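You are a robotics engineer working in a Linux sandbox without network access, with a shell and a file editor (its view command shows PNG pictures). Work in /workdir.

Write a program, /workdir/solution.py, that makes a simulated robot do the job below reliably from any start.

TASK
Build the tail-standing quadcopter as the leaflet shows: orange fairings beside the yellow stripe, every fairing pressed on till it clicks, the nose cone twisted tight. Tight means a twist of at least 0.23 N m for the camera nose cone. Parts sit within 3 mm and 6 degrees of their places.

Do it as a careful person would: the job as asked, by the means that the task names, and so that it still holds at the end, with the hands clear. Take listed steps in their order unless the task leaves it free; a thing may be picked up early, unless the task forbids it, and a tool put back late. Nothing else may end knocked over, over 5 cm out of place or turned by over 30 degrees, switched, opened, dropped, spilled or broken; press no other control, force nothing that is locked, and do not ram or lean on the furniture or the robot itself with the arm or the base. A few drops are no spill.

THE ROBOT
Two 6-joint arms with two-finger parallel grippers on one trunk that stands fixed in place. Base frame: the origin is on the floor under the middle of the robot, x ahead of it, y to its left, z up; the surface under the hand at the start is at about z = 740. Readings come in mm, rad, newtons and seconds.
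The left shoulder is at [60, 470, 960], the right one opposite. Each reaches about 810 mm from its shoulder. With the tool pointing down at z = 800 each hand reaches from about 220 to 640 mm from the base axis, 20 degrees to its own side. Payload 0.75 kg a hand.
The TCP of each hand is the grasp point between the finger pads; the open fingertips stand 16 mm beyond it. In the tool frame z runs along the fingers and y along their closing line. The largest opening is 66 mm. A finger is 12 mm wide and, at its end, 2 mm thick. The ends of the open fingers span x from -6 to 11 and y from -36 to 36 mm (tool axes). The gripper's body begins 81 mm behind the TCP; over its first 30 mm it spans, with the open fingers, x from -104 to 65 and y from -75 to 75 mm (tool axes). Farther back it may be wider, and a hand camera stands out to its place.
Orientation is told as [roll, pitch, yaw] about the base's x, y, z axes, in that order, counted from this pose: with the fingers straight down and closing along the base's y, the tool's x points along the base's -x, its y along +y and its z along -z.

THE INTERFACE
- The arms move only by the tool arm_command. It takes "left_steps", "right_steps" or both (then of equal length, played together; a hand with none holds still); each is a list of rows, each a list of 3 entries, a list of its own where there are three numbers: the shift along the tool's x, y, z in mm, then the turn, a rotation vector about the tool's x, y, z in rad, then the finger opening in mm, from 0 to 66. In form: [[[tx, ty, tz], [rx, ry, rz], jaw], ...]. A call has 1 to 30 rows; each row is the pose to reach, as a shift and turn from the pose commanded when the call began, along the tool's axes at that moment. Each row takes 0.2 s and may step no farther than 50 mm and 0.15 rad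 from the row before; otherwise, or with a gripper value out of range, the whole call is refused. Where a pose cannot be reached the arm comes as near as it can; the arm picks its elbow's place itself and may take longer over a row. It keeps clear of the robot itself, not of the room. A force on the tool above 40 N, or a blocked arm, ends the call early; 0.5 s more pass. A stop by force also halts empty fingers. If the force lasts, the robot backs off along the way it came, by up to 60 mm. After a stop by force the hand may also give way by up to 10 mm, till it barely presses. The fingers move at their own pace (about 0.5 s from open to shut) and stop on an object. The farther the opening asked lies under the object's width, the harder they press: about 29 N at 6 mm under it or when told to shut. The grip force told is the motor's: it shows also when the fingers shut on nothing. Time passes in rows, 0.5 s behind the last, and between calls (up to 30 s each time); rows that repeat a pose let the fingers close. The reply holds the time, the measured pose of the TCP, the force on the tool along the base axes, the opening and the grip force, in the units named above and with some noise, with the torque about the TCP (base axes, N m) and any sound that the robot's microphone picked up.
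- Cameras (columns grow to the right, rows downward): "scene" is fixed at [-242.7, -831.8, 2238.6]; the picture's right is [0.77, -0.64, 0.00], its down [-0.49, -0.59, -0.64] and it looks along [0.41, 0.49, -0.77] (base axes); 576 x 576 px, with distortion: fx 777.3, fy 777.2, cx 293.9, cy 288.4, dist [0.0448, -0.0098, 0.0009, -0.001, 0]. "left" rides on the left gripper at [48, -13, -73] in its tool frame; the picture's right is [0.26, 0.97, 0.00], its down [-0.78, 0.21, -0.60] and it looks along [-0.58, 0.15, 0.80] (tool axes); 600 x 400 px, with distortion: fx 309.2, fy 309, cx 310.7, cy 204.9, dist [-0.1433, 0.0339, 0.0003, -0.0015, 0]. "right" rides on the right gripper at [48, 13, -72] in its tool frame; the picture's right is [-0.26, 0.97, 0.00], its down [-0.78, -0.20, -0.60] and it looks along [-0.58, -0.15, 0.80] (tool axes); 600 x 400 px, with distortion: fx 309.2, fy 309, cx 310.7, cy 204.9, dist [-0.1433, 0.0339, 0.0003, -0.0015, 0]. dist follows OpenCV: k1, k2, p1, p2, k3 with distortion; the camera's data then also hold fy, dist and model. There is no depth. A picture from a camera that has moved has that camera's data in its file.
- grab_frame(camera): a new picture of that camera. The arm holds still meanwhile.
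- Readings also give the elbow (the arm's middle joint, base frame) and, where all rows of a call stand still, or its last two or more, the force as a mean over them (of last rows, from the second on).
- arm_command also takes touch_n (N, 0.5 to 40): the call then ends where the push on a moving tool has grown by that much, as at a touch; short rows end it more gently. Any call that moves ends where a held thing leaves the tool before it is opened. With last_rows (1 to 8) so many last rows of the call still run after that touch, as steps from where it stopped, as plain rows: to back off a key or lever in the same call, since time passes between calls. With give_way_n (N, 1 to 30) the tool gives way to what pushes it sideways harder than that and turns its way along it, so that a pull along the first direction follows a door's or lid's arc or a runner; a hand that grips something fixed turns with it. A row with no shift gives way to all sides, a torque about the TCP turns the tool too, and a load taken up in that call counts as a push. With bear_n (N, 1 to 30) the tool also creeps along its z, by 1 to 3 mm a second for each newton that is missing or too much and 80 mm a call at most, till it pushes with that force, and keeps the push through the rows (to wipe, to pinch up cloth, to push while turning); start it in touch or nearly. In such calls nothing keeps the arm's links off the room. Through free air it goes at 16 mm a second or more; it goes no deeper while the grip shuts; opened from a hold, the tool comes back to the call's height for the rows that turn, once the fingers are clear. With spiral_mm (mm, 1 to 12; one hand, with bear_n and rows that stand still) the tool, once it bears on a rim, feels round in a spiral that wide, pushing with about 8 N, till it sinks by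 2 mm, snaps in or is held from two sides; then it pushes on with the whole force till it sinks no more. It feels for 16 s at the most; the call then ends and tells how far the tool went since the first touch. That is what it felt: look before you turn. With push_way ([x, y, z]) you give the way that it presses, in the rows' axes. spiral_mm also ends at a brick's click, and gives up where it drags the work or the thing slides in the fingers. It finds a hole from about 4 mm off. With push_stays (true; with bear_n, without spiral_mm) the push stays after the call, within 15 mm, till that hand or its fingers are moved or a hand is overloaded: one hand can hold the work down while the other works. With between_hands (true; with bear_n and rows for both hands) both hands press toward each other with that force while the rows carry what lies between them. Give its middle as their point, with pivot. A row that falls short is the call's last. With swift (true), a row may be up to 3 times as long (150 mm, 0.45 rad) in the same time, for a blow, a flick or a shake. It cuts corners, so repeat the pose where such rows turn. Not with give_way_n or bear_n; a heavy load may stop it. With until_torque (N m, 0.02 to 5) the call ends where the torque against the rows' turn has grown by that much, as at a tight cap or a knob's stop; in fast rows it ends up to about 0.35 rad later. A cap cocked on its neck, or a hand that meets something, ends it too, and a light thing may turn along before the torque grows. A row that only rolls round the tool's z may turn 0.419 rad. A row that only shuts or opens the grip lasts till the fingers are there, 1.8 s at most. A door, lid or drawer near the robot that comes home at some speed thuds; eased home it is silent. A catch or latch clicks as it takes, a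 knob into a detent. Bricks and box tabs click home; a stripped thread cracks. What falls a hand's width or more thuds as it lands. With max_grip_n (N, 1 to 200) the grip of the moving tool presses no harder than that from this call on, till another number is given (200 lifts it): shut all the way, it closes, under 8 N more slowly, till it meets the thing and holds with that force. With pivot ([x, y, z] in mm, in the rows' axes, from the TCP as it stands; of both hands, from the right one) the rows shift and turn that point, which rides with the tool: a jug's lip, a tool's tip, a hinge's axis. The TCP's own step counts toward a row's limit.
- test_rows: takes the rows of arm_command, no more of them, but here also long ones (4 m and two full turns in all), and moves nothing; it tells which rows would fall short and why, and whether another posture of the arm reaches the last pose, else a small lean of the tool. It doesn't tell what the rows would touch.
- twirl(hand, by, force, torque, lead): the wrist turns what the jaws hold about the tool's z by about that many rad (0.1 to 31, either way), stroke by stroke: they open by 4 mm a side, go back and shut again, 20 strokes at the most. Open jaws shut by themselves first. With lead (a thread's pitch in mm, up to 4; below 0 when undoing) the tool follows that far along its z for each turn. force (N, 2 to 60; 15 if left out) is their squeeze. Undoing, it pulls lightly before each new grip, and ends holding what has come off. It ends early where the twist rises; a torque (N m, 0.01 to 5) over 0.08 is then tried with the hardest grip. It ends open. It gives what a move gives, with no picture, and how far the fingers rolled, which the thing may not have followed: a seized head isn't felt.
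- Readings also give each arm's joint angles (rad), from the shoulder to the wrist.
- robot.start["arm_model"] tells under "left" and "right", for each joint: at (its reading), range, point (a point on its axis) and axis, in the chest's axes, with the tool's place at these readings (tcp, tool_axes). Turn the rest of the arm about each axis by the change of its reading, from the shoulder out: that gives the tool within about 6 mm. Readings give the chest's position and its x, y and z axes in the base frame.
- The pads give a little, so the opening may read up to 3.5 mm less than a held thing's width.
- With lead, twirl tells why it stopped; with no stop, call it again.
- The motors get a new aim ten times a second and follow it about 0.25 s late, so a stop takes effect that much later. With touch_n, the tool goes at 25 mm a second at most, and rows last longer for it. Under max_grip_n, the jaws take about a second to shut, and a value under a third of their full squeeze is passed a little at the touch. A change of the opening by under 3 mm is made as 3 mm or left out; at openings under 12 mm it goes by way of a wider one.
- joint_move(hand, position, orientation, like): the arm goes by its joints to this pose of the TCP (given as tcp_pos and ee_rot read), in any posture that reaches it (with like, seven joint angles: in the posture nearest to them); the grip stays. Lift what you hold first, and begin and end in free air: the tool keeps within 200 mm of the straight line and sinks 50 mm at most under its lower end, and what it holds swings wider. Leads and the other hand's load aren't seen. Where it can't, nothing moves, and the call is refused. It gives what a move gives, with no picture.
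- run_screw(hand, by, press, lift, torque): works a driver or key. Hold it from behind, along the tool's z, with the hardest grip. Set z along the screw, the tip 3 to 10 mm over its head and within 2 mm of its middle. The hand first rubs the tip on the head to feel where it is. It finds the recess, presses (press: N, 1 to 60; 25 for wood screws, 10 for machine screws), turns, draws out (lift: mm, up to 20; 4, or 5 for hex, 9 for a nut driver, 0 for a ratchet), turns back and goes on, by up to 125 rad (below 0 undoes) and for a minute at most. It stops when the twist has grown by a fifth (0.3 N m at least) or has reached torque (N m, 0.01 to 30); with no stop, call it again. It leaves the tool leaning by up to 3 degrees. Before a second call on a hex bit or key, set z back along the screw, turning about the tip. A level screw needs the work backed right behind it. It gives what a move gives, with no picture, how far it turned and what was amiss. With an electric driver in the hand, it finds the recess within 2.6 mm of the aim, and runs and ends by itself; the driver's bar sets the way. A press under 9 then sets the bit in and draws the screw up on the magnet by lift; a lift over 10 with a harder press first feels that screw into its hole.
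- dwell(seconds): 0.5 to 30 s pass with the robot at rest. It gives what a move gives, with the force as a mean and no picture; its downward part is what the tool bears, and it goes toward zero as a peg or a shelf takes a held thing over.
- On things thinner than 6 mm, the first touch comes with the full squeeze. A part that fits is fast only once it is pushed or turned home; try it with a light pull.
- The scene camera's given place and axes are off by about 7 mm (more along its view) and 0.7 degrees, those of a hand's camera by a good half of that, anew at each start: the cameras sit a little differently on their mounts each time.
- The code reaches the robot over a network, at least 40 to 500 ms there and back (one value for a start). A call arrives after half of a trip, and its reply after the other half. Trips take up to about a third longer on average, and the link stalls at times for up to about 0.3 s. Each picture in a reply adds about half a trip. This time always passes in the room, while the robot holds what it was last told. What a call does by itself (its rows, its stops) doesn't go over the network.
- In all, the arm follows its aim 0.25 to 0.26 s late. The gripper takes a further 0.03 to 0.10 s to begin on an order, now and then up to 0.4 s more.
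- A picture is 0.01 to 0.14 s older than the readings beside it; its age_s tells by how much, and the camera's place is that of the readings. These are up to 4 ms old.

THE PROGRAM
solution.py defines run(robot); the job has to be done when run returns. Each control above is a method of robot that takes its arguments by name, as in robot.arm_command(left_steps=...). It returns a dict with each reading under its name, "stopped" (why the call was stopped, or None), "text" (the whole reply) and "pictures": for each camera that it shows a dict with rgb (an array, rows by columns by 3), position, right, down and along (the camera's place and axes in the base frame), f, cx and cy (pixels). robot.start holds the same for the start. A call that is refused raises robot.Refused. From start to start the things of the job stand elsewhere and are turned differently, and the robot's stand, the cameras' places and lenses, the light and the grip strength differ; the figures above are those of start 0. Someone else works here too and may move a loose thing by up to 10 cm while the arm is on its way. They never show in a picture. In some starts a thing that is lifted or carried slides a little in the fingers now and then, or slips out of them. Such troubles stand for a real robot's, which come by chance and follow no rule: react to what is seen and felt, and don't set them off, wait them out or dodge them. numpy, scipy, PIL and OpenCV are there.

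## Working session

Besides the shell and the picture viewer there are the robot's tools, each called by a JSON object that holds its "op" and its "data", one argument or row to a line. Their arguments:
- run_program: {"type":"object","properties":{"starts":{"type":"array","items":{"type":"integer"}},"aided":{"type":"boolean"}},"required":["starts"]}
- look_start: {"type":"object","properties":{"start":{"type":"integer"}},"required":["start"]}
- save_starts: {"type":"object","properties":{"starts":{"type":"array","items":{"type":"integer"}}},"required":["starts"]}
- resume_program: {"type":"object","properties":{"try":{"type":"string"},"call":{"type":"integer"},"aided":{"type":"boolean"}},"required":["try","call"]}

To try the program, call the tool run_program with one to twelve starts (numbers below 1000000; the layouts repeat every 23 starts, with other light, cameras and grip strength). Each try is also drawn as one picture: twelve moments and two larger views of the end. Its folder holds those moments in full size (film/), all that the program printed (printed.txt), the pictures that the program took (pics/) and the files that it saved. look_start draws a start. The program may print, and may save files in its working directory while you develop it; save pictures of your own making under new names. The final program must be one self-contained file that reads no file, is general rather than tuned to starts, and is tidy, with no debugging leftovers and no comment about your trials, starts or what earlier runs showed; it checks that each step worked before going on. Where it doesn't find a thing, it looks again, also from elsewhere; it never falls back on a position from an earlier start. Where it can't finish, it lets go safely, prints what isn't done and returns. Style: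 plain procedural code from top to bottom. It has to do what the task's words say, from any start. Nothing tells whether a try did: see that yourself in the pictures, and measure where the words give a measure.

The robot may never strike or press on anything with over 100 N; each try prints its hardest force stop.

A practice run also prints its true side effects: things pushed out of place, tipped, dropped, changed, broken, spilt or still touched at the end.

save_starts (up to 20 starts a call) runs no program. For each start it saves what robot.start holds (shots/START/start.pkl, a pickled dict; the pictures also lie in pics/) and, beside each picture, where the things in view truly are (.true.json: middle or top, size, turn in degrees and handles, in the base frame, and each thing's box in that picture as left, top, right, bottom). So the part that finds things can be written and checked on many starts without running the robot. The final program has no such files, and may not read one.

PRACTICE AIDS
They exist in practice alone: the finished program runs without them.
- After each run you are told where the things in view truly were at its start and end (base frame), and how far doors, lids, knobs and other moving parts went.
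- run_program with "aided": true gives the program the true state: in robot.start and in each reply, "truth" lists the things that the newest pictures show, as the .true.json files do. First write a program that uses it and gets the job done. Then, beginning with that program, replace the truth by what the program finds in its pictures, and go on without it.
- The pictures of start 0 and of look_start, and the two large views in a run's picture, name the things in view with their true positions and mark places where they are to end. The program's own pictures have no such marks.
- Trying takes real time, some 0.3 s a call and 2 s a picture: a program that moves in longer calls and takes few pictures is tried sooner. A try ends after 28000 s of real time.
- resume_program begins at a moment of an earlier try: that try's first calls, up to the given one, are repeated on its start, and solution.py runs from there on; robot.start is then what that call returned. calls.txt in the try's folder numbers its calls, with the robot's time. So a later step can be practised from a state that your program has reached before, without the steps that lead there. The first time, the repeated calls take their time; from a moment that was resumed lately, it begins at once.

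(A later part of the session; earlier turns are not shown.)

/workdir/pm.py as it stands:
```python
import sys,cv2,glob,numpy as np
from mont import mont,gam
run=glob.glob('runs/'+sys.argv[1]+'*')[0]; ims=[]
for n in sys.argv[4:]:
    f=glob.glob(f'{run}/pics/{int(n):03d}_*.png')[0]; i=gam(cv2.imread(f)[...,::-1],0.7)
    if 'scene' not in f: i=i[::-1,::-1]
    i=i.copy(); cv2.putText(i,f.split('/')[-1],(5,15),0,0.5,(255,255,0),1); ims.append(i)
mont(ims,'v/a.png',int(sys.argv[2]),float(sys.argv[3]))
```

```bash
cd /workdir && cat src/task.py
```

```text
# ---------------------------------------------------------------- taking and fitting one part

def holding(hand):
    held = arms[hand]['held']
    return bool(held) and 0.6 * held['grasp']['width'] < arms[hand]['width'] < held['grasp']['width'] + 4


def slid_poses(view, shape, grip, others):
    """The few best fitting poses, in the tool's frame, that a part may have slid to between the fingers."""
    poses = [pose(TIP, Ry(tilt)) @ pose(-TIP) @ grip for tilt in np.arange(-1.5, 1.51, 0.05)]
    return scan(view, shape, poses, np.array([(x, 0, z) for x in range(-18, 19) for z in range(-18, 19)]), others)


def outdoes(fit, rival):
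    """Whether a fit is so much better than its rival that it is to be believed; the farther off it lies, the better it must be."""
    off = gap(fit['T'], rival['T'])
    near = np.linalg.norm(off[:3]) < 2.5 and np.linalg.norm(off[3:]) < 0.06
    return fit['count'] > (1.2 if near else 1.5) * rival['count'] + 10 and (near or fit['share'] > 0.42)


def regard_held(hand):
    """Measure how the held part sits in the fingers. Gives the picture.

    A part that fits poorly may have slid, but a partly hidden fairing shows too little to tell."""
    view, thing, tool = look(hand), arms[hand]['held'], tool_pose(hand)
    shape, grip = KINDS[thing['kind']]['shape'], thing['grip']
    local = dict(view, T=inv(tool) @ view['T'])
    others = [(body, inv(tool) @ T) for body, T in bodies_but(thing)]
    skew = max(abs(grip[1, 2]) - 0.06, 0)
    spread = spread_about(TIP, grip, np.add([1.5, 0.6, 1.5, 0.015, 0.05, 0.015], skew * np.array([15, 8, 15, 0.6, 0.5, 0.6])))
    best = match(local, shape, grip, spread, others, (9, 7, 5, 4, 3, 2, 1.5))
    doubtful = shape is FAIRING and showing(local, shape, grip, others)[1] < 0.85 * showing(local, shape, grip, [])[1]
    if best['share'] < 0.85 * thing['clear'] and not doubtful:
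        slid = [match(local, shape, start, spread, others, (6, 4, 3, 2, 1.5)) for start in slid_poses(local, shape, grip, others)]
        best = max([best] + [fit for fit in slid if outdoes(fit, best)], key=lambda fit: fit['count'] * fit['share'])
    note('held', thing['kind'], gap(inv(grip) @ best['T'], pose()), best['share'], best['count'])
    if best['share'] > 0.3:
        thing.update(grip=best['T'], T=tool @ best['T'], clear=max(best['share'], 0.9 * thing['clear']))
    return view


def withdraw(hand):
    start = tool_pose(hand)
    for _ in range(2):
        if glide(hand, backed(start, LOOK_BACK), 15.0):
            break


def let_go(hand, opening):
    """Open the fingers and draw them back."""
    relax(hand)
    arms[hand]['held'] = None
    set_jaw(hand, opening)
    withdraw(hand)


def give_up_lost(hand):
    """The part has left the fingers: get clear and look for it."""
    thing, spot = arms[hand]['held'], tool_pose(hand)[:3, 3]
    note('LOST', thing['kind'], spot)
    let_go(hand, thing['grasp']['openings'][1])
    forget(thing)
    observe(look(hand))
    seek(thing['kind'], spot)


def sighted(hand, thing):
    """Take a picture of the thing that the hand is about to grip. Tells whether it was measured in it."""
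    view = look(hand)
    if thing['seat'] is None or thing['seat'][0] == 'stand':
        for loose in things_of('stand') if thing['seat'] else [thing]:
            loose['clarity'] = 0.0
        observe(view)
    if thing['seat'] and remeasure(view, thing) is False and not thing['done']:
        forget(thing)
    if not is_known(thing) or thing['seen_in'] != view['number']:
        return False
    if thing['seat'] is None:
        reconsider(view, thing)
    if thing['kind'] == 'cone' and not thing['done'] and not is_lying(thing['T']):
        face_cone(view, thing)
    return True


def approach(hand, thing, grasp, opening):
    """Bring the open fingers around a part, looking at it twice on the way. Tells whether they got there."""
    planned = thing['T']
    q = joints_for(hand, backed(thing['T'] @ grasp['T'], LOOK_BACK), 603.0)
    arms[hand]['jaw'] = 66.0
    if q is None or not (take_turn(hand) and travel(hand, q)):
        return False
    for distance in (40, 0):
        if not (sighted(hand, thing) or (distance == 0 and is_known(thing))):
            note('not sighted', thing['kind'])
            break
        goal, moved = thing['T'] @ grasp['T'], gap(thing['T'], planned)
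        cost = station_cost(hand, goal, 8, opening, grasp['width'], surroundings(thing), slack=1.5)
        if np.linalg.norm(moved[:3]) > 25 or np.linalg.norm(moved[3:]) > 0.35 or cost == np.inf:
            note('replan', thing['kind'], moved, cost)
            break
        arms[hand]['jaw'] = opening
        if not glide(hand, backed(goal, distance) if distance else raised(goal, 5)):
            break
        if not distance and hover(hand, goal, TIP, lambda miss, k: np.abs(miss).max() < 1.1 + 0.2 * k, 5, 5.0):
            return True
    withdraw(hand)
    return False


def squeezed(grip, kind, point):
    """A part's pose in the tool's frame after the shutting fingers have centred it and squared it, a round one half way."""
    if kind in ('wing', 'battery'):
        face = grip[:3, np.abs(grip[1, :2]).argmax()]
    else:
        face = unit([0, 1, 0] - 0.5 * grip[1, 2] * grip[:3, 2])
    grip = pose(TIP, turn(np.cross(face * np.sign(face[1]), [0, 1, 0]))) @ pose(-TIP) @ grip
    return pose((0, -apply(grip, point)[1], 0)) @ grip


def pick(move):
    """Grip a part and lift it clear. Tells whether it is held."""
    hand, thing, grasp = move['hand'], move['thing'], move['grasp']
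    depth = depth_of(thing)
    if not approach(hand, thing, grasp, move['opening']):
        return False
    grip = squeezed(inv(tool_pose(hand)) @ thing['T'], thing['kind'], grasp['point'])
    set_jaw(hand, 0)
    note('gripped', thing['kind'], hand, arms[hand]['width'], world['reply'][hand + '_grasp_force'])
    if abs(arms[hand]['width'] - grasp['width']) > 4:
        let_go(hand, move['opening'])
        observe(look(hand))
        return False
    thing.update(grasp=grasp, grip=grip, seat=('hand', hand), clear=0.7, done=False)
    arms[hand]['held'] = thing
    glide(hand, raised(tool_pose(hand), depth + 22), 5.0)
    if holding(hand):
        regard_held(hand)
    return holding(hand)


def tool_for(hand, seat, spin, height):
    """The tool pose that puts the held part at a height above its place in a seat, turned about its own axis by spin."""
    return raised(seat_pose(seat) @ pose(R=Rz(spin)), height) @ inv(arms[hand]['held']['grip'])


def foot_of(hand):
    thing = arms[hand]['held']
    return apply(tool_pose(hand) @ thing['grip'], FEET[thing['kind']])


def foot_offset(hand, seat):
    """From the place of the held part's foot in the seat to where it is."""
    return foot_of(hand) - apply(seat_pose(seat), FEET[arms[hand]['held']['kind']])


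def regard_seat(hand, seat):
    """Measure the held part and, in the same picture, what it is to go into. Gives the picture."""
    view = regard_held(hand)
    if seat[0] in ('slot', 'bay', 'nose'):
        remeasure_fuselage(view)
    elif seat[0] in BEARERS:
        remeasure(view, bearer_of(seat))
    else:
        observe(view)
    return view


def station_for(hand, seat, solids):
    """Cost, turn and opening for placing the held part as it now sits in the fingers."""
    thing, (rim, _, free) = arms[hand]['held'], SEATS[seat[0]]
    grasp = dict(thing['grasp'], T=inv(thing['grip']))
    return best_station(hand, thing['kind'], raised(seat_pose(seat), free), grasp, rim - free + 6, solids, 0.3, 0.7)


def placeable(hand, seat, spin, opening):
    thing, (rim, _, free) = arms[hand]['held'], SEATS[seat[0]]
    solids = surroundings(thing)
    if seat[0] == 'table' and gaps(balls_in(KINDS[thing['kind']]['shape'], seat_pose(seat)), solids).min() < 10:
        return False
    return station_cost(hand, tool_for(hand, seat, spin, free), rim - free + 3, opening, arms[hand]['width'], solids, slack=2.0) < np.inf


def come_over(hand, seat):
    """Carry the held part to where the camera sees it over a seat. Gives the turn and the opening for placing it, or None."""
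    for _ in range(3):
        cost, spin, opening = station_for(hand, seat, surroundings(arms[hand]['held']))
        if cost == np.inf:
            note('no station')
            return None
        q = joints_for(hand, within_reach(hand, backed(tool_for(hand, seat, spin, CLEAR_HEIGHTS[seat[0]]), 42)), 603.0)
        if q is None or not travel(hand, q) or not holding(hand):
            return None
        regard_seat(hand, seat)
        if not seat_exists(seat):
            return None
        if placeable(hand, seat, spin, opening):
            return spin, opening
        note('not placeable')
    return None


def rise_clear(hand, seat):
    """Lift the held part straight up, as far as it is lower than where it may be moved sideways over a seat."""
    lack = CLEAR_HEIGHTS[seat[0]] - foot_offset(hand, seat)[2]
    return lack < 0 or glide(hand, raised(tool_pose(hand), lack), 4.0)


def descend(hand, seat, height, step):
    """Lower the held part step by step to a height above its place. Gives how far it lags if it is held up, else 0."""
    expected = foot_offset(hand, seat)[2]
    while foot_offset(hand, seat)[2] > height + 0.7:
        depth = min(step, foot_offset(hand, seat)[2] - height + 1)
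        expected -= depth
        if not ease(hand, (0, 0, -depth)):
            break
        if foot_offset(hand, seat)[2] - expected > 4.5:
            return foot_offset(hand, seat)[2] - expected
    return 0.0


def lined_up(miss, tries):
    """Whether a foot that hovers over a seat is well aimed at it, has dipped into it already, or is held up above it."""
    return miss[2] < -5 or (np.hypot(*miss[:2]) < 0.45 + 0.06 * tries and miss[2] < 3) or (miss[2] > 6 and tries > 0)


def enter(hand, seat, spin, opening):
    """Bring the held part's foot into the mouth of a seat, trying around if it lands on the rim. Tells whether it is in.

    A fairing all but touches the wing's tip, so it comes down a little farther out."""
    thing = arms[hand]['held']
    rim, inside, _ = SEATS[seat[0]]
    outward, rise = (3.5, 6.0) if seat[0] == 'cap' else (0.0, 10.0)
    shy = pose(outward * unit((seat_pose(seat) - world['fuselage'])[:3, 3] * [1, 1, 0]))
    spot, high = 0, True
    world['entered'].add(seat)
    for _ in range(10):
        if high and not (rise_clear(hand, seat) and glide(hand, shy @ tool_for(hand, seat, spin, CLEAR_HEIGHTS[seat[0]]))):
            return False
        aside = 0.5 * np.sqrt(int(spot)) * Rz(2.4 * int(spot))[:, 0]
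        goal = pose(aside) @ tool_for(hand, seat, spin, rim + 3)
        if glide(hand, raised(shy @ goal if high else goal, rise - 1)):
            if hover(hand, goal, apply(thing['grip'], FEET[thing['kind']]), lined_up, 8, rise):
                descend(hand, seat, inside - 1, 8.0)
        if not holding(hand):
            return False
        regard_seat(hand, seat)
        if not seat_exists(seat):
            return False
        miss = foot_offset(hand, seat)
        note('probe', seat, spot, miss @ seat_pose(seat)[:3, :3], world['reply'][hand + '_wrist_force'])
        if miss[2] < inside and np.hypot(*miss[:2]) < (5 if seat[0] in ('ring', 'stand') else 3):
            return True
        spot += 1 if np.hypot(*(miss - aside)[:2]) < 0.9 else 0.5
        high = miss[2] > rim + 6
        glide(hand, raised(tool_pose(hand), max(rim + 4 - miss[2], 3)), 4.0)
        if not placeable(hand, seat, spin, opening):
            note('not placeable')
            break
    return False


def centre_ring(hand, seat):
    """A wing has play in its slot, and a motor passes between the jig's posts only with the ring brought to their middle.

    A ring that is far out catches beside a post, so the motor draws it across on a rising way. Tells whether the way is free."""
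    across = world['jig'][:3, :3] @ Rz(world['stripe'] + DIAGONALS[seat[1]])[:, 1]

    def way_to_middle():
        return (world['jig'][:3, 3] - foot_of(hand)) @ across * across

    for tries in range(6):
        off = np.linalg.norm(way_to_middle())
        note('ring off', -way_to_middle() @ across, foot_offset(hand, seat)[2])
        if off < 1.3 or foot_offset(hand, seat)[2] > SEATS['ring'][0] - 1:
            break
        if off < 3.2:
            ease(hand, way_to_middle())
        else:
            for height, share in ((12, 0), (19 + min(tries, 3), 1), (13, 1)):
                glide(hand, pose(share * way_to_middle() + [0, 0, height - foot_offset(hand, seat)[2]]) @ tool_pose(hand), 2.0)
                note('   drawn', -way_to_middle() @ across, foot_offset(hand, seat)[2])
        regard_held(hand)
    wing = bearer_of(seat)
    wing['T'] = turned(wing['T'], bearing(apply(inv(wing['T']), foot_of(hand))))
    return np.linalg.norm(way_to_middle()) < 2.8 or foot_offset(hand, seat)[2] < 8


def lead_down(hand, seat, opening):
    """Lead the part on down, a wing or the battery as far as the fingers have good room. Tells whether it may be let go."""
    arm, free = arms[hand], SEATS[seat[0]][2]
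    solids, home = surroundings(arm['held']), raised(tool_pose(hand), -foot_offset(hand, seat)[2])
    height = free
    if seat[0] in ('slot', 'bay'):
        limit = station_cost(hand, raised(home, free), 0, opening, arm['width'], solids) + 0.5
        while height > 4 and station_cost(hand, raised(home, height - 8), 0, opening, arm['width'], solids) < limit:
            height -= 4
    for _ in range(3):
        if seat[0] == 'ring' and not centre_ring(hand, seat):
            break
        lag = descend(hand, seat, height, 12.0)
        if foot_offset(hand, seat)[2] < free + 2.5:
            return True
        note('held up', foot_offset(hand, seat), lag)
        if not (lag and holding(hand) and ease(hand, (0, 0, lag))):
            break
    return False


def has_snapped():
    return 'snap' in world['heard'] or 'click' in world['heard']


def press(hand):
    """Push the held fairing down, ever harder, till it is heard to snap on. Tells whether it did."""
    base, point = arms[hand]['aim'].copy(), arms[hand]['held']['grip'][:3, 3]
    for force in (12, 18, 23, 28, 32):
        if has_snapped() or not bear(hand, force, point, base):
            break
        note('press', force, world['heard'][:30], world['reply'][hand + '_wrist_force'])
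    relax(hand)
    return has_snapped()


def insert(hand, seat, spin, opening):
    """Bring the held part as far into a seat as the hand is to take it, starting afresh if it sticks. Tells whether it is there."""
    for _ in range(3):
        if not enter(hand, seat, spin, opening):
            break
        if lead_down(hand, seat, opening) and (seat[0] != 'cap' or press(hand)):
            return True
        if not (holding(hand) and rise_clear(hand, seat)):
            break
        regard_seat(hand, seat)
        if not (seat_exists(seat) and placeable(hand, seat, spin, opening)):
            break
    return False


def set_down(hand, seat, spin, opening):
    """Stand or lay the held part on the table and look how it came to rest."""
    thing = arms[hand]['held']
    if not (glide(hand, tool_for(hand, seat, spin, 15)) and glide(hand, tool_for(hand, seat, spin, 4), 3.0)
            and ease(hand, (0, 0, -foot_offset(hand, seat)[2] - 2))):
        return False
    thing.update(T=tool_pose(hand) @ thing['grip'] @ pose(R=Rz(-spin)), seat=None)
    thing['T'] = flattened(thing)
    let_go(hand, opening)
    observe(look(hand))
    return True


def fit_in(hand, seat, spin, opening):
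    """Put the held part into a seat, let go and check that it is home. The cone is first turned onto its thread."""
    thing = arms[hand]['held']
    world['heard'] = ''
    if not insert(hand, seat, spin, opening):
        if holding(hand) and seat_exists(seat):
            rise_clear(hand, seat)
        return False
    note('release', seat, foot_offset(hand, seat))
    thing.update(T=raised(seat_pose(seat) @ pose(R=Rz(spin)), 3 * (seat[0] == 'nose')), seat=seat)
    if seat[0] == 'nose':
        turn_cone(hand, thing, CLOCKWISE, FIRST_TURN)
    let_go(hand, opening)
    view = inspect(hand, thing, look(hand))
    thing['done'] = seat[0] == 'cap' or is_home(thing)
    if view is None and seat[0] != 'cap':
        forget(thing)
        seek(thing['kind'], seat_pose(seat)[:3, 3])
    note('fitted', seat, view is not None, thing['done'], gap(thing['T'], seat_pose(seat)))
    return True


def place(hand, seat):
    """Carry the held part to a seat and leave it there. Tells whether it was let go."""
    station = come_over(hand, seat)
    return station is not None and (set_down if seat[0] == 'table' else fit_in)(hand, seat, *station)


def set_aside(hand):
    """Put the held part in the nearest free place: upright or, failing that, as it hangs in the fingers."""
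    thing, tool = arms[hand]['held'], tool_pose(hand)
    solids, best = surroundings(thing), (np.inf, None)
    for rest in (None, resting(KINDS[thing['kind']]['shape'], (tool @ thing['grip'])[2, :3])):
        for stop, cost in stopovers(thing['kind'], rest, solids):
            cost += np.linalg.norm((seat_pose(stop) - tool)[:3, 3]) / 300
            if cost < best[0]:
                best = min(best, (cost + station_for(hand, stop, solids)[0], stop), key=lambda entry: entry[0])
        if best[1]:
            note('set aside', best[1], best[0])
            place(hand, best[1])
            return


def carry_out(move):
    """Make one move. Whatever goes wrong, the hand ends empty and the list of things is up to date."""
    hand, thing = move['hand'], move['thing']
    note('MOVE', thing['kind'], hand, move['seat'], move['cost'], np.degrees(np.arccos(-move['grasp']['T'][2, 2])), thing['T'][:3, 3])
    if not (pick(move) and place(hand, move['seat'])):
        thing['misses'].append(move['hold'])
    for slack in SLACKS:
        if holding(hand):
            world['slack'] = max(world['slack'], slack)
            set_aside(hand)
    if arms[hand]['held']:
        give_up_lost(hand)


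# ---------------------------------------------------------------- twisting the nose cone

# Readings of the twist, in N m; the joints' friction makes up to 0.2 of them.
TIGHT_TWIST, SURE_TWIST = 0.45, 0.72
CONE_WIDTH, CONE_PUSH, THREAD_DROP, FIRST_TURN, UNDOING_TURN = 54.5, 7.0, 1.5, 0.3, 2.0
CLOCKWISE, ANTICLOCKWISE = -1, 1


def plan_stroke(cone, way):
    """The hand, first grasp and length of the best stroke that the cone can be given this way round, or None."""
    solids, step, best = surroundings(cone), np.pi / 36, (-np.inf, None)
    for hand, lean in itertools.product(HANDS, (33, 40, 46, 52)):
        outward = bearing(cone['T'][:3, 3] - arms[hand]['shoulder']) - bearing(cone['T'][:3, 0])
        grasps = pinch((0, 0, 19), outward + way * np.arange(-14, 15) * step, [lean], CONE_WIDTH, (66, 66))
        costs = [station_cost(hand, cone['T'] @ grasp['T'], 10, 66, CONE_WIDTH, solids) for grasp in grasps]
        for first, count in itertools.product(range(17), range(4, 13)):
            worth = 0.5 * count - max(costs[first:first + count + 1])
            if worth > best[0]:
                best = worth, (hand, grasps[first], count * step)
    return best[1]


def turn_cone(hand, cone, way, length):
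    """Shut the fingers on the cone and turn it till it resists. Gives the greatest twist that was felt.

    The cone is pushed down all the while, so that it stays on its neck where the thread doesn't hold it."""
    set_jaw(hand, 0)
    start, axis, twist = tool_pose(hand), cone['T'][:3, 3], 0.0
    angles = way * np.arange(0.04, length, 0.04)
    path = [joints_for(hand, pose(axis + [0, 0, THREAD_DROP * angle], Rz(angle)) @ pose(-axis) @ start, 604.5) for angle in angles]
    path = list(itertools.takewhile(lambda q: q is not None, path))
    aims = [aim + push_lead(hand, q, TIP, CONE_PUSH) for aim, q in zip(aims_for(hand, path, arms[hand]['q']), path)]
    bear(hand, CONE_PUSH, TIP, arms[hand]['aim'].copy())
    while aims and twist < SURE_TWIST and abs(arms[hand]['width'] - CONE_WIDTH) < 4:
        count = 1 if twist > TIGHT_TWIST else 2
        if not play(hand, aims[:count], hold=2):
            break
        aims, twist = aims[count:], max(twist, world['reply'][hand + '_moment'][2])
        note('twist', np.degrees(gap(tool_pose(hand), start)[5]), world['reply'][hand + '_moment'][2], world['heard'][:30])
    cone.update(T=turned(cone['T'], gap(tool_pose(hand), start)[5]), faced=False)
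    return twist


def lens_bearing(cone):
    """How far the cone's lens is turned from the stripe."""
    return bearing((inv(world['fuselage']) @ cone['T'])[:3, 0])


def stroke(cone, way, longest=FULL):
    """Give the cone one stroke and look whether it still sits on its neck. Gives the twist that was felt."""
    plan, twist = daring(plan_stroke, cone, way), 0.0
    if plan is None:
        return twist
    hand, grasp, length = plan
    if approach(hand, cone, grasp, 66):
        twist = turn_cone(hand, cone, way, min(length, longest))
        let_go(hand, 66)
    if inspect(hand, cone, look(hand)) is None:
        forget(cone)
        seek('cone', cone['T'][:3, 3])
    cone['done'] = is_known(cone) and not is_cocked(cone['T'])
    note('stroke', hand, twist, np.degrees(lens_bearing(cone)), cone['T'][2, 3] - world['jig'][2, 3], cone['done'])
    return twist


def tighten(cone):
    """Twist the cone stroke by stroke till it stops against a twist well over the one that is asked. Tells whether it did."""
    for _ in range(6):
        before = cone['T']
        twist = stroke(cone, CLOCKWISE)
        if not cone['done']:
            break
        if twist > TIGHT_TWIST:
            find_lens(cone)
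            if twist > SURE_TWIST or abs(gap(cone['T'], before)[5]) < 0.1:
                return True
    return False


def is_askew(cone):
    """Whether the tightened cone's lens has ended beside the stripe instead of over it."""
    return abs(lens_bearing(cone)) > (0.09 if cone['faced'] else 0.5)


def loosen(cone):
    """Turn the cone back till it is well off its thread, so that it can be lifted alone and set on afresh."""
    tight, undone = dict(cone), 0.0
    for _ in range(5):
        before = cone['T']
        stroke(cone, ANTICLOCKWISE, max(UNDOING_TURN + 0.1 - undone, 0.4))
        undone += gap(cone['T'], before)[5]
        if cone['done'] and undone > UNDOING_TURN:
            measured = find_lens(cone) and tight['faced']
            cone['done'] = measured and abs(gap(cone['T'], tight['T'])[5]) < QUARTER_TURN + 0.2
        if not cone['done']:
            return


# ---------------------------------------------------------------- the job

MOST_MISSES = 8


def daring(plan, *things):
    """The move that a plan gives with the usual room around the hand or, failing that, with less."""
    for slack in SLACKS:
        world['slack'] = slack
        move = plan(*things)
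        if move:
            return move
    world['slack'] = 0.0
    return None


def make_room():
    """Before anything is built, set the parts in the open that the quadcopter would shut in."""
    for _ in range(8):
        world['slack'] = 0.0
        thing = shut_in_part()
        move = thing and daring(plan_clearing, thing)
        if not move:
            return
        carry_out(move)


def open_steps():
    return [(kind, seat) for kind, seat in steps() if not (thing_at(*seat) and thing_at(*seat)['done'])]


def plan_filling(things, seat):
    kind = things[0]['kind']
    placing = placings(kind, seat, holds_for(kind, 'standing'), surroundings(thing_at(*seat)), 0.3)
    return placing and (plan_move(things, seat, placing) or plan_clearing(things[0]))


def plan_step(kind, seat):
    """The next move toward filling a seat, or None. Parts that have fallen over are stood up first."""
    for thing in loose_parts():
        move = is_lying(thing['T']) and len(thing['misses']) < MOST_MISSES and daring(plan_clearing, thing)
        if move:
            return move
    filled_seats = [earlier for _, earlier in steps()[:steps().index((kind, seat))]]
    spare = [thing for thing in things_of(kind) if thing['seat'] not in filled_seats and not is_lying(thing['T'])]
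    spare = [thing for thing in spare if thing['seat'] == seat] or spare
    spare = [thing for thing in spare if len(thing['misses']) < MOST_MISSES]
    near = [thing for thing in loose_parts() if np.linalg.norm((thing['T'] - seat_pose(seat))[:2, 3]) < 150]
    return spare and (daring(plan_filling, spare, seat) or cheapest_move(map(plan_clearing, near)))


def advance(kind, seat):
    """Make one move toward filling a seat. Tells whether there is hope for it."""
    move = plan_step(kind, seat)
    if move:
        carry_out(move)
        return True
    lacking = missing(kind)
    seek(kind, world['jig'][:3, 3])
    return missing(kind) < lacking


def fill_seats():
    """Do the leaflet's steps in their order. Tells whether every part is in its place."""
    for _ in range(70):
        if not (open_steps() and advance(*open_steps()[0])):
            break
        stage()
    return not open_steps()


def build():
    """Fit all parts and tighten the nose cone. Gives a list of what isn't done."""
    stage()
    make_room()
    for tries_left in (2, 1, 0):
        if not fill_seats():
            break
        cone = thing_at('nose', 0)
        if tighten(cone):
            if not is_askew(cone):
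                return []
            if not tries_left:
                return ["nose cone's lens over the stripe"]
            loosen(cone)
    return ['%s in %s %d' % (kind, *seat) for kind, seat in open_steps()] + ['nose cone twisted tight']


def run(robot):
    undone = build() if get_ready(robot) else ['the whole job, as the jig with the fuselage was not found']
    for hand in HANDS:
        park(hand)
    print('Not done: ' + '; '.join(undone) if undone else 'The quadcopter is built.')
```

```bash
cd /workdir && python3 pm.py 059_start259 2 1.0 766 770 785 788
```

```text
(no output)
```

View /workdir/v/a.png

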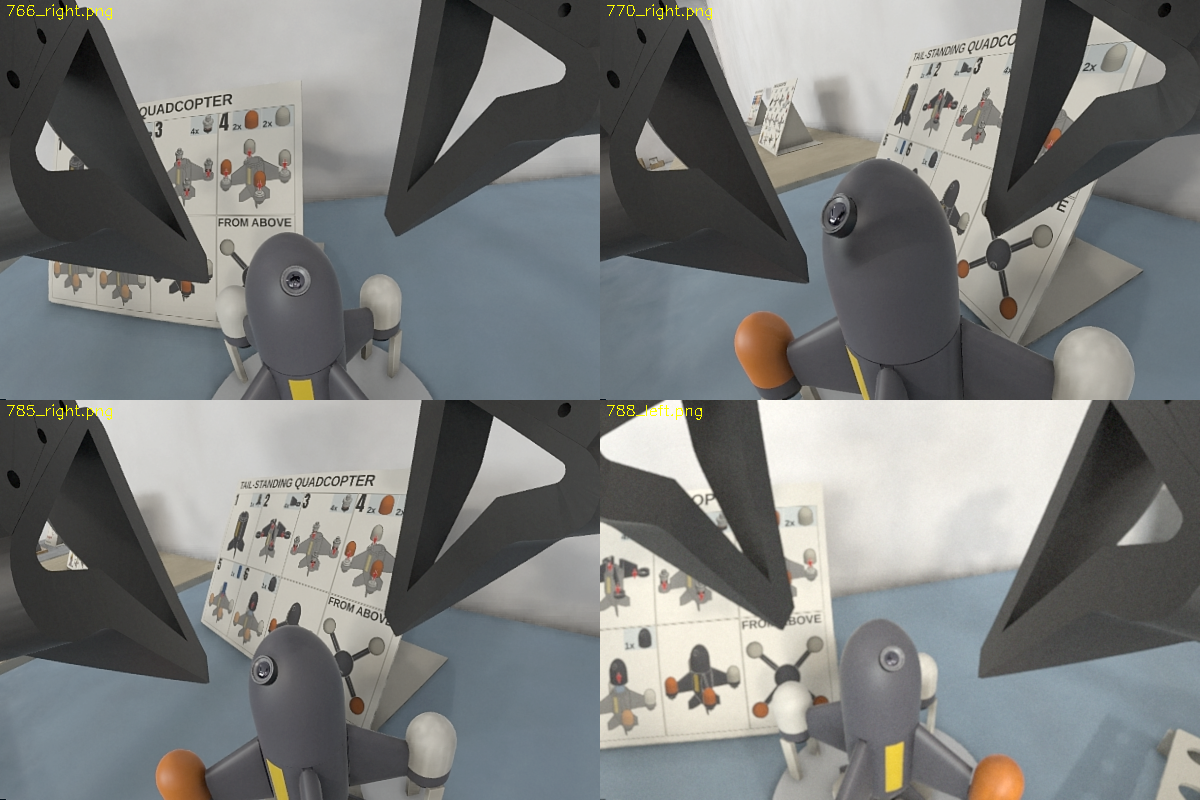

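```bash
cd /workdir && cp -r src src_059 && cat src/head.py src/parts.py src/arm.py
```

```text
"""Build the tail-standing quadcopter: wings, motors, fairings, battery and nose cone, in the leaflet's order.

Things are found by colour and measured by laying the edges of their known shapes on the pictures. The jig serves as
the target from which each arm's errors are learned. Every move is planned on the shapes for reach and room, and is
checked by sight, sound or feel before the next one. Lengths are in mm, angles in rad, and a pose T is a 4 x 4 matrix.
"""
import itertools

import cv2
import numpy as np
from scipy.spatial import ConvexHull
from scipy.spatial.distance import cdist
from scipy.spatial.transform import Rotation



# ---------------------------------------------------------------- the parts, in mm

FUSELAGE_TOP, SHOULDER_RING, SLOT_FLOOR, BAY_FLOOR, RAIL_PLACE = 137.0, 131.0, 66.0, 81.0, 17.88
RING_PLACE, RING_HEIGHT, FLANGE_TOP, MOTOR_FOOT = 72.1, 11.9, 5.37, -22.4
STAND_HEIGHT, STAND_SEATS = 38.0, (-81, -27, 27, 81)
DIAGONALS = np.pi / 4 + np.arange(4) * np.pi / 2
LENS = pose((-19.9, 0, 62.35), Ry(-1.19))


def fuselage_shape():
    """The origin is on the table under its axis and the stripe faces -x."""
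    shape = new_shape()
    add_hull(shape, [(26 * np.cos(a), 26 * np.sin(a), z) for a in np.arange(8) * np.pi / 4 for z in (6, 66)])
    add_lathe(shape, [(27.9, 66.2), (27.9, SHOULDER_RING)])
    add_lathe(shape, [(24.63, SHOULDER_RING), (24.63, FUSELAGE_TOP)])
    neck, head = 2.85, 5.89
    mouth, flank = np.sqrt(24.63 ** 2 - neck ** 2), np.sqrt(27.9 ** 2 - neck ** 2)
    half_slot = [(mouth, neck), (22.43, neck), (22.43, head), (17.6, head)]
    for angle in DIAGONALS:
        T = pose(R=Rz(angle))
        add_lines(shape, [(x, y, FUSELAGE_TOP) for x, y in half_slot] + [(x, -y, FUSELAGE_TOP) for x, y in half_slot[::-1]], T, step=1.2)
        add_lines(shape, [(14.05, -14.05, FUSELAGE_TOP), (14.05, 14.05, FUSELAGE_TOP)], T)
        for side in (-1, 1):
            add_lines(shape, [(flank, neck * side, SHOULDER_RING), (flank, neck * side, SLOT_FLOOR + 1)], T)
        for radius, z in ((24.63, FUSELAGE_TOP), (27.9, SHOULDER_RING)):
            add_arc(shape, radius, z, T, np.arcsin(neck / radius), np.pi / 2 - np.arcsin(neck / radius))
    add_lines(shape, [(-27.44, y, z) for y, z in ((-6.44, 71.1), (6.44, 71.1), (6.44, 126.6), (-6.44, 126.6))], closed=True)
    return shape


def jig_shape():
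    """The fuselage with the plate and the posts around it."""
    shape = fuselage_shape()
    add_arc(shape, 106.95, 6.1, step=4)
    add_hull(shape, [(106 * np.cos(a), 106 * np.sin(a), z) for a in np.arange(20) * np.pi / 10 for z in (0, 6)])
    for angle in DIAGONALS:
        for side in (-1, 1):
            add_box(shape, (84.23, 95.67), sorted((13.04 * side, 18.52 * side)), (6.1, 65.5), pose(R=Rz(angle)), 2.5, foot=False)
        add_arc(shape, 1.48, 8.1, pose(Rz(angle - np.pi / 4) @ [91.85, 0, 0]))
    return shape


def wing_shape():
    """The origin is under the back of the rail and x runs toward the ring."""
    shape = new_shape()
    head, neck, height = 5.58, 2.63, 64.0
    half_rail = [(10.63, neck), (4.26, neck), (4.26, head), (0, head)]
    add_lines(shape, [(x, y, height) for x, y in half_rail] + [(x, -y, height) for x, y in half_rail[::-1]], step=1.2)
    for x, y in itertools.product((0, 4.26), (-head, head)):
        add_lines(shape, [(x, y, 4), (x, y, height)])
    toe = [(x, y, 0) for x in (0.85, 3.4) for y in (-3.35, 3.35)]
    add_lines(shape, [(0, -head, 4), toe[0], toe[1], (0, head, 4)], step=1.2)
    add_hull(shape, toe + list(itertools.product((0, 4.26), (-head, head), (4, height))))
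    add_hull(shape, list(itertools.product((4.26, 10.63), (-neck, neck), (0, height))))
    a = np.arange(128) * np.pi / 64
    up, across = np.cos(a), np.sin(a) * (1 - 0.06 * np.cos(a) + 0.46 * np.cos(a) ** 2)
    root = np.c_[10.63 + 0 * a, 6.41 * across, 32.2 * (1 + up)]
    tip = np.c_[53.82 + 0 * a, 6.0 * across, 17.3 * (1 + up)]
    add_loft(shape, root, tip)
    add_lines(shape, root[::2], closed=True, step=9)
    add_lines(shape, tip[::3], closed=True, step=9)
    T = pose((RING_PLACE, 0, 0))
    add_lathe(shape, [(17.48, 0), (17.48, RING_HEIGHT)], T)
    for radius, z in ((17.48, 0), (17.48, RING_HEIGHT), (11.77, RING_HEIGHT)):
        add_arc(shape, radius, z, T)
    return shape


def bullet_shape(radius, bore, shoulder, height):
    shape = new_shape()
    a = np.linspace(0, np.pi / 2, 14)[:-1]
    add_lathe(shape, [(radius, 0)] + list(zip(radius * np.cos(a) ** 1.1, shoulder + (height - shoulder) * np.sin(a))) + [(0.01, height)])
    add_arc(shape, radius, 0)
    add_arc(shape, bore, 0)
    return shape


def cone_shape():
    """The lens looks toward -x."""
    shape = bullet_shape(27.7, 25.1, 30.7, 76.1)
    add_arc(shape, 7.72, 0, LENS)
    add_arc(shape, 4.73, 0, LENS)
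    add_lathe(shape, [(7.72, -4), (7.72, 0)], LENS)
    return shape


def battery_shape():
    shape = new_shape()
    add_box(shape, (-13.65, 13.65), (-13.65, 13.65), (0, 73.6))
    add_lines(shape, [(-13.65, -13.65, 6.2), (13.65, -13.65, 6.2), (13.65, 13.65, 6.2), (-13.65, 13.65, 6.2)], closed=True)
    return shape


def motor_shape():
    """The origin is in the plane on which the flange rests."""
    shape = new_shape()
    add_lathe(shape, [(14.2, 0), (14.2, 4.57), (13.4, FLANGE_TOP)])
    add_lathe(shape, [(6.98, FLANGE_TOP), (6.98, 17.0), (6.18, 17.8)])
    for radius, z in ((14.2, 0), (14.2, 4.57), (6.98, FLANGE_TOP), (6.98, 17.0)):
        add_arc(shape, radius, z)
    add_lathe(shape, [(11.0, MOTOR_FOOT), (11.0, 0)])
    add_lathe(shape, [(2.5, -31), (2.5, MOTOR_FOOT)])
    add_arc(shape, 11.0, MOTOR_FOOT)
    add_arc(shape, 11.0, -14.06)
    return shape


def stand_shape():
    shape = new_shape()
    add_box(shape, (-109.8, 109.8), (-23.9, 23.9), (33, STAND_HEIGHT), step=3)
    for ends in ((-109.6, -102), (102, 109.6)):
        add_box(shape, ends, (-30, 30), (0, 33), step=3)
    return shape


def leaflet_shape():
    """The origin is under the middle of the sheet's lower edge, and the sheet leans back toward x."""
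    shape = new_shape()
    sheet = [(0, -210, 1), (0, 210, 1), (139, 210, 264), (139, -210, 264)]
    add_lines(shape, sheet, closed=True, step=6)
    add_hull(shape, sheet + [(x + 4, y, z - 1) for x, y, z in sheet])
    add_hull(shape, [(x, y, z) for y in (-150, 150) for x, z in ((6, 0), (193, 0), (100, 175))])
    return shape


FUSELAGE, JIG, WING = fuselage_shape(), jig_shape(), wing_shape()
FAIRING, CONE, BATTERY, MOTOR = bullet_shape(17.55, 14.7, 19.7, 42.0), cone_shape(), battery_shape(), motor_shape()
STAND, LEAFLET = stand_shape(), leaflet_shape()


# ---------------------------------------------------------------- the arms and their errors

HANDS = ('left', 'right')
TABLE_HEIGHT = 740.0
DOWN = np.diag([-1.0, 1.0, -1.0])
UPPER_ARM, FOREARM, HAND_LENGTH, ELBOW_OFFSET = 305.85, 300.0, 199.75, 0.19595
JOINT_SIGNS = {'left': np.array([-1, 1, 1, -1, 1, -1]), 'right': np.ones(6)}
JOINT_LOW = np.array([-2.0, -1.6, 0.0, -2.95, 0.12, -2.95])
JOINT_HIGH = np.array([2.0, 1.215, 2.9, 2.95, 2.15, 2.95])
# Per arm: offsets of the six joints, shift and turn of its base, shift and turn of its camera on the mount.
ARM_ERRORS = np.r_[0.025, 0.008, 0.008, 0.06, 0.03, 0.04, [5, 5, 2], [0.007] * 3, [3] * 3, [0.006] * 3]

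# How far the joints give, in rad per N m, and how far an aim must lead to move them when they bear no load.
GIVE = np.array([0.005, 0.003, 0.003, 0.010, 0.008, 0.015])
STICTION = np.array([0.0036, 0.0028, 0.0028, 0.002, 0.002, 0.004])

world = {}
arms = {}


def other(hand):
    return HANDS[1 - HANDS.index(hand)]


def chain(hand, q, errors=np.zeros(18)):
    """Tool pose, joint axes and points on them, for joint readings q and the given errors of the arm."""
    q = q + errors[:6]
    shoulder = arms[hand]['shoulder'] + errors[6:9]
    base = turn(errors[9:12]) @ Rz(q[0])
    forearm = base @ Ry(q[1] + q[2])
    rolled = forearm @ Rz(q[3])
    R = rolled @ Ry(q[4]) @ Rz(q[5])
    elbow = shoulder + base @ Ry(q[1] + ELBOW_OFFSET)[:, 2] * UPPER_ARM
    wrist = elbow + forearm[:, 2] * FOREARM
    axes = np.array([base[:, 2], base[:, 1], base[:, 1], forearm[:, 2], rolled[:, 1], R[:, 2]])
    return pose(wrist + R[:, 2] * HAND_LENGTH, R), axes, np.array([shoulder, shoulder, elbow, wrist, wrist, wrist])


def turn_slopes(axes, points, place):
    """Nudges of a pose at place, one column for a unit turn about each axis."""
    return np.vstack([np.cross(axes, place - points).T, axes.T])


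def tool_at(hand, q):
    return chain(hand, q, arms[hand]['errors'])[0]


def tool_pose(hand):
    return tool_at(hand, arms[hand]['q'])


def camera_mount(hand):
    return nudged(arms[hand]['mount'], arms[hand]['errors'][12:])


def camera_slopes(hand, q, place):
    """Nudges of a pose at place that rides with the camera, one column for each error of the arm."""
    tool, axes, points = chain(hand, q, arms[hand]['errors'])
    eye = (tool @ camera_mount(hand))[:3, 3]
    shifts = np.eye(6)[:, :3]
    return np.hstack([turn_slopes(axes, points, place), shifts, turn_slopes(np.eye(3), points[0], place),
                      shifts @ tool[:3, :3], turn_slopes(tool[:3, :3].T, eye, place)])


def joints_for(hand, T, reach=601.0):
    """Joint readings that put the true tool at T, or None."""
    errors = arms[hand]['errors']
    T = inv(pose(arms[hand]['shoulder'] + errors[6:9], turn(errors[9:12]))) @ T
    wrist = T[:3, 3] - HAND_LENGTH * T[:3, 2]
    span = np.linalg.norm(wrist)
    if not 200 < span < reach:
        return None
    bend = np.arccos((span ** 2 - UPPER_ARM ** 2 - FOREARM ** 2) / (2 * UPPER_ARM * FOREARM))
    rise = np.arctan2(np.hypot(*wrist[:2]), wrist[2]) - np.arctan2(FOREARM * np.sin(bend), UPPER_ARM + FOREARM * np.cos(bend))
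    base = np.arctan2(wrist[1], wrist[0])
    M = (Rz(base) @ Ry(rise + bend)).T @ T[:3, :3]
    q = np.array([base, rise - ELBOW_OFFSET, bend + ELBOW_OFFSET, np.arctan2(M[1, 2], M[0, 2]),
                  np.arccos(np.clip(M[2, 2], -1, 1)), np.arctan2(M[2, 1], -M[2, 0])]) - errors[:6]
    return q if np.all((q > JOINT_LOW) & (q < JOINT_HIGH)) else None


def leaning(heading, lean, roll=0.0):
    """Tool axes with the fingers leaning from the vertical toward the heading."""
    return Rz(heading) @ Ry(-lean) @ DOWN @ Rz(roll)


def read_pose(hand, reply):
    return pose(reply[hand + '_tcp_pos'], Rotation.from_euler('xyz', reply[hand + '_ee_rot']).as_matrix() @ DOWN)


def take_readings(reply):
    """Keep the reply; the coarse joint readings are sharpened by the finer reading of the tool's pose."""
    world['reply'] = reply
    scale = np.repeat([1 / 0.12, 1 / 0.001], 3)
    for hand in HANDS:
        q = np.delete(reply[hand + '_joint angles'], 2) * JOINT_SIGNS[hand]
        T, axes, points = chain(hand, q)
        J = turn_slopes(axes, points, T[:3, 3]) * scale[:, None]
        arms[hand]['q'] = q + np.linalg.solve(J.T @ J + np.eye(6) / 0.0015 ** 2, J.T @ (gap(read_pose(hand, reply), T) * scale))
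        arms[hand]['width'] = reply[hand + '_gripper_width']
    return reply


def begin(robot):
    start = robot.start
    world.clear()
    world.update(robot=robot, sightings=[], things=[], pictures=0, heard='', ready=False, slack=0.0, entered=set())
    world['jig'] = world['first_jig'] = pose((0, 0, TABLE_HEIGHT))
    world['spread'] = np.diag(np.r_[ARM_ERRORS, ARM_ERRORS, 15, 15, 3, 0.06] ** 2)
    for hand in HANDS:
        arms[hand] = dict(shoulder=np.round(np.add(start['chest position'], start['arm_model'][hand]['point'][1])),
                          mount=inv(read_pose(hand, start)) @ make_view(start['pictures'][hand])['told'],
                          errors=np.zeros(18), jaw=66.0, held=None, adrift=True)
    take_readings(start)
    for hand in HANDS:
        arms[hand]['aim'] = arms[hand]['q'].copy()


# ---------------------------------------------------------------- moving

def rows_between(hand, first, last, pace):
    """Joint vectors from first to last, so close that each makes a row."""
    for count in itertools.count(1):
        path = [first + (last - first) * k / count for k in range(count + 1)]
        poses = [chain(hand, q)[0] for q in path]
        steps = np.array([gap(b, a) for a, b in zip(poses, poses[1:])])
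        longest = max(np.linalg.norm(steps[:, :3], axis=1).max() / pace, np.linalg.norm(steps[:, 3:], axis=1).max() / 0.14)
        if longest <= 1 and np.abs(last - first).max() / count < 0.2:
            return path[1:]


def play(hand, aims, pace=45.0, hold=0):
    """Lead the arm's aim through these joint vectors. Tells whether all rows ran."""
    arm = arms[hand]
    if arm['adrift']:
        settle(hand)
    path = [q for a, b in zip([arm['aim']] + list(aims), aims) for q in rows_between(hand, a, b, pace)]
    path += path[-1:] * hold
    for first in range(0, len(path), 28):
        part = path[first:first + 28]
        back = inv(chain(hand, arm['aim'])[0])
        steps = [back @ chain(hand, q)[0] for q in part]
        rows = [[S[:3, 3].tolist(), turn_of(S[:3, :3]).tolist(), float(arm['jaw'])] for S in steps]
        try:
            reply = take_readings(world['robot'].arm_command(**{hand + '_steps': rows}))
        except world['robot'].Refused:
            return False
        world['heard'] += reply['text'].partition('heard')[2]
        arm['aim'] = part[-1]
        if reply['stopped'] or 'approached as far as' in reply['text']:
            arm.update(aim=arm['q'] + dead_band(hand, arm['q'])[0], adrift=True)
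            return False
    return True


def settle(hand):
    """Make the arm's aim known again after a call that ended early: a move by the joints sets it outright."""
    arm, robot = arms[hand], world['robot']
    arm.update(aim=arm['q'] + dead_band(hand, arm['q'])[0], adrift=False)
    T = chain(hand, arm['aim'])[0]
    try:
        take_readings(robot.joint_move(hand=hand, position=T[:3, 3].tolist(),
                                       orientation=Rotation.from_matrix(T[:3, :3] @ DOWN).as_euler('xyz').tolist(),
                                       like=np.insert(arm['aim'] * JOINT_SIGNS[hand], 2, 0).tolist()))
    except robot.Refused:
        arm['aim'] = arm['q'].copy()


def dead_band(hand, q):
    """Middle and half width of the range of aims, counted from q, in which sag and friction keep the joints at q."""
    tool, axes, points = chain(hand, q)
    loads = ((7.85, (points[0] + points[2]) / 2, 2), (7.16, (points[2] + points[3]) / 2, 3), (7.06, apply(tool, [-15, 0, -105]), 6))
    torque = sum(-weight / 1000 * turn_slopes(axes, points, place)[2] * (np.arange(6) < joints) for weight, place, joints in loads)
    return -GIVE * torque, STICTION + 0.0015 * np.abs(torque)


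def aims_for(hand, path, start):
    """Aims that lead the joints along the path by as much as sag and friction hold them back."""
    aims, at = [], start
    for q in path:
        way = np.sign(q - at) * (np.abs(q - at) > 0.0006)
        middle, half = dead_band(hand, q)
        aims.append(q + middle + way * half)
        at = np.where(way != 0, q, at)
    return aims


def drive(hand, path, pace=45.0, hold=1):
    return play(hand, aims_for(hand, path, arms[hand]['q']), pace, hold)


def within_reach(hand, T, reach=602.0):
    """T, drawn level toward the shoulder as far as the arm's length demands."""
    wrist = T[:3, 3] - HAND_LENGTH * T[:3, 2] - arms[hand]['shoulder'] - arms[hand]['errors'][6:9]
    excess = np.hypot(*wrist[:2]) - np.sqrt(max(reach ** 2 - wrist[2] ** 2, 0))
    return pose(-max(excess, 0) * unit(wrist * [1, 1, 0])) @ T


def straight(hand, first, last, step=12.0):
    """Joint vectors along the straight way between two tool poses, or None where part of it is out of reach."""
    way = gap(last, first)
    count = int(max(np.linalg.norm(way[:3]) / step, np.linalg.norm(way[3:]) / 0.1)) + 1
    path = [joints_for(hand, within_reach(hand, nudged(first, way * k / count), 603.5), 604.0) for k in range(1, count + 1)]
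    return None if any(q is None for q in path) else path


def glide(hand, goal, step=12.0, hold=1):
    path = straight(hand, tool_pose(hand), goal, step)
    return path is not None and drive(hand, path, hold=hold)


def hover(hand, goal, point, good, tries, rise=10.0):
    """Come down onto the goal over and over, each time allowing for the last miss, till a point of the tool misses it
    by so little that good(miss, tries so far) holds. Tells whether it came near.

    Every joint arrives moving, and the same way each time, so that its friction acts alike."""
    arm = arms[hand]
    q, over = joints_for(hand, goal, 604.0), joints_for(hand, within_reach(hand, raised(goal, rise), 604.0), 604.5)
    if q is None or over is None:
        return False
    tool, axes, points = chain(hand, q, arm['errors'])
    J = turn_slopes(axes, points, apply(tool, point))
    back = np.where(np.linalg.solve(J, np.eye(6)[2]) < 0, -1, 1) * np.maximum(np.abs(over - q), [0.005, 0.005, 0.006, 0.012, 0.012, 0.012])
    aims = aims_for(hand, [over] + [q + share * back for share in (1, 0.6, 0.35, 0.15, 0)], q)
    trim = np.zeros(6)
    for k in range(tries):
        if not play(hand, [aims[n] + trim for n in (0, 0, 1, 1, 2, 3, 4, 5)], hold=2):
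            return False
        miss = apply(tool_pose(hand), point) - apply(goal, point)
        if good(miss, k):
            break
        trim -= J[:3].T @ np.linalg.solve(J[:3] @ J[:3].T + 30.0 ** 2 * np.eye(3), np.clip(miss, -3, 3) * [0.6, 0.6, 0.4])
    note('hover', k + 1, miss)
    return np.hypot(*miss[:2]) < 3 and miss[2] < 6


def ease(hand, shift):
    """Go on by a small shift from where the tool is, keeping the lead that the joints have."""
    arm = arms[hand]
    start = tool_pose(hand)
    path = straight(hand, start, pose(shift) @ start, 2.0)
    return path is not None and play(hand, [q + arm['aim'] - arm['q'] for q in path], hold=1)


def push_lead(hand, q, point, force):
    """How far the aim must lead the joints for a point of the tool to push down with a force in N."""
    tool, axes, points = chain(hand, q)
    return -GIVE * turn_slopes(axes, points, apply(tool, point))[2] * force / 1000


def bear(hand, force, point, base, rows=3):
    """Push down on a point of the tool with a force in N, by leading the aim beyond base."""
    arm = arms[hand]
    aim = np.minimum(base + push_lead(hand, arm['q'], point, force), JOINT_HIGH + 0.004)
    return play(hand, [arm['aim'] + (aim - arm['aim']) * (k + 1) / rows for k in range(rows)], hold=2)


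def relax(hand):
    """Take back whatever lead or push the aim has, so that the tool stays where it is when the fingers open."""
    return play(hand, [arms[hand]['q'] + dead_band(hand, arms[hand]['q'])[0]], hold=1)


def set_jaw(hand, opening):
    arms[hand]['jaw'] = opening
    return play(hand, [arms[hand]['aim']], hold=3)
```

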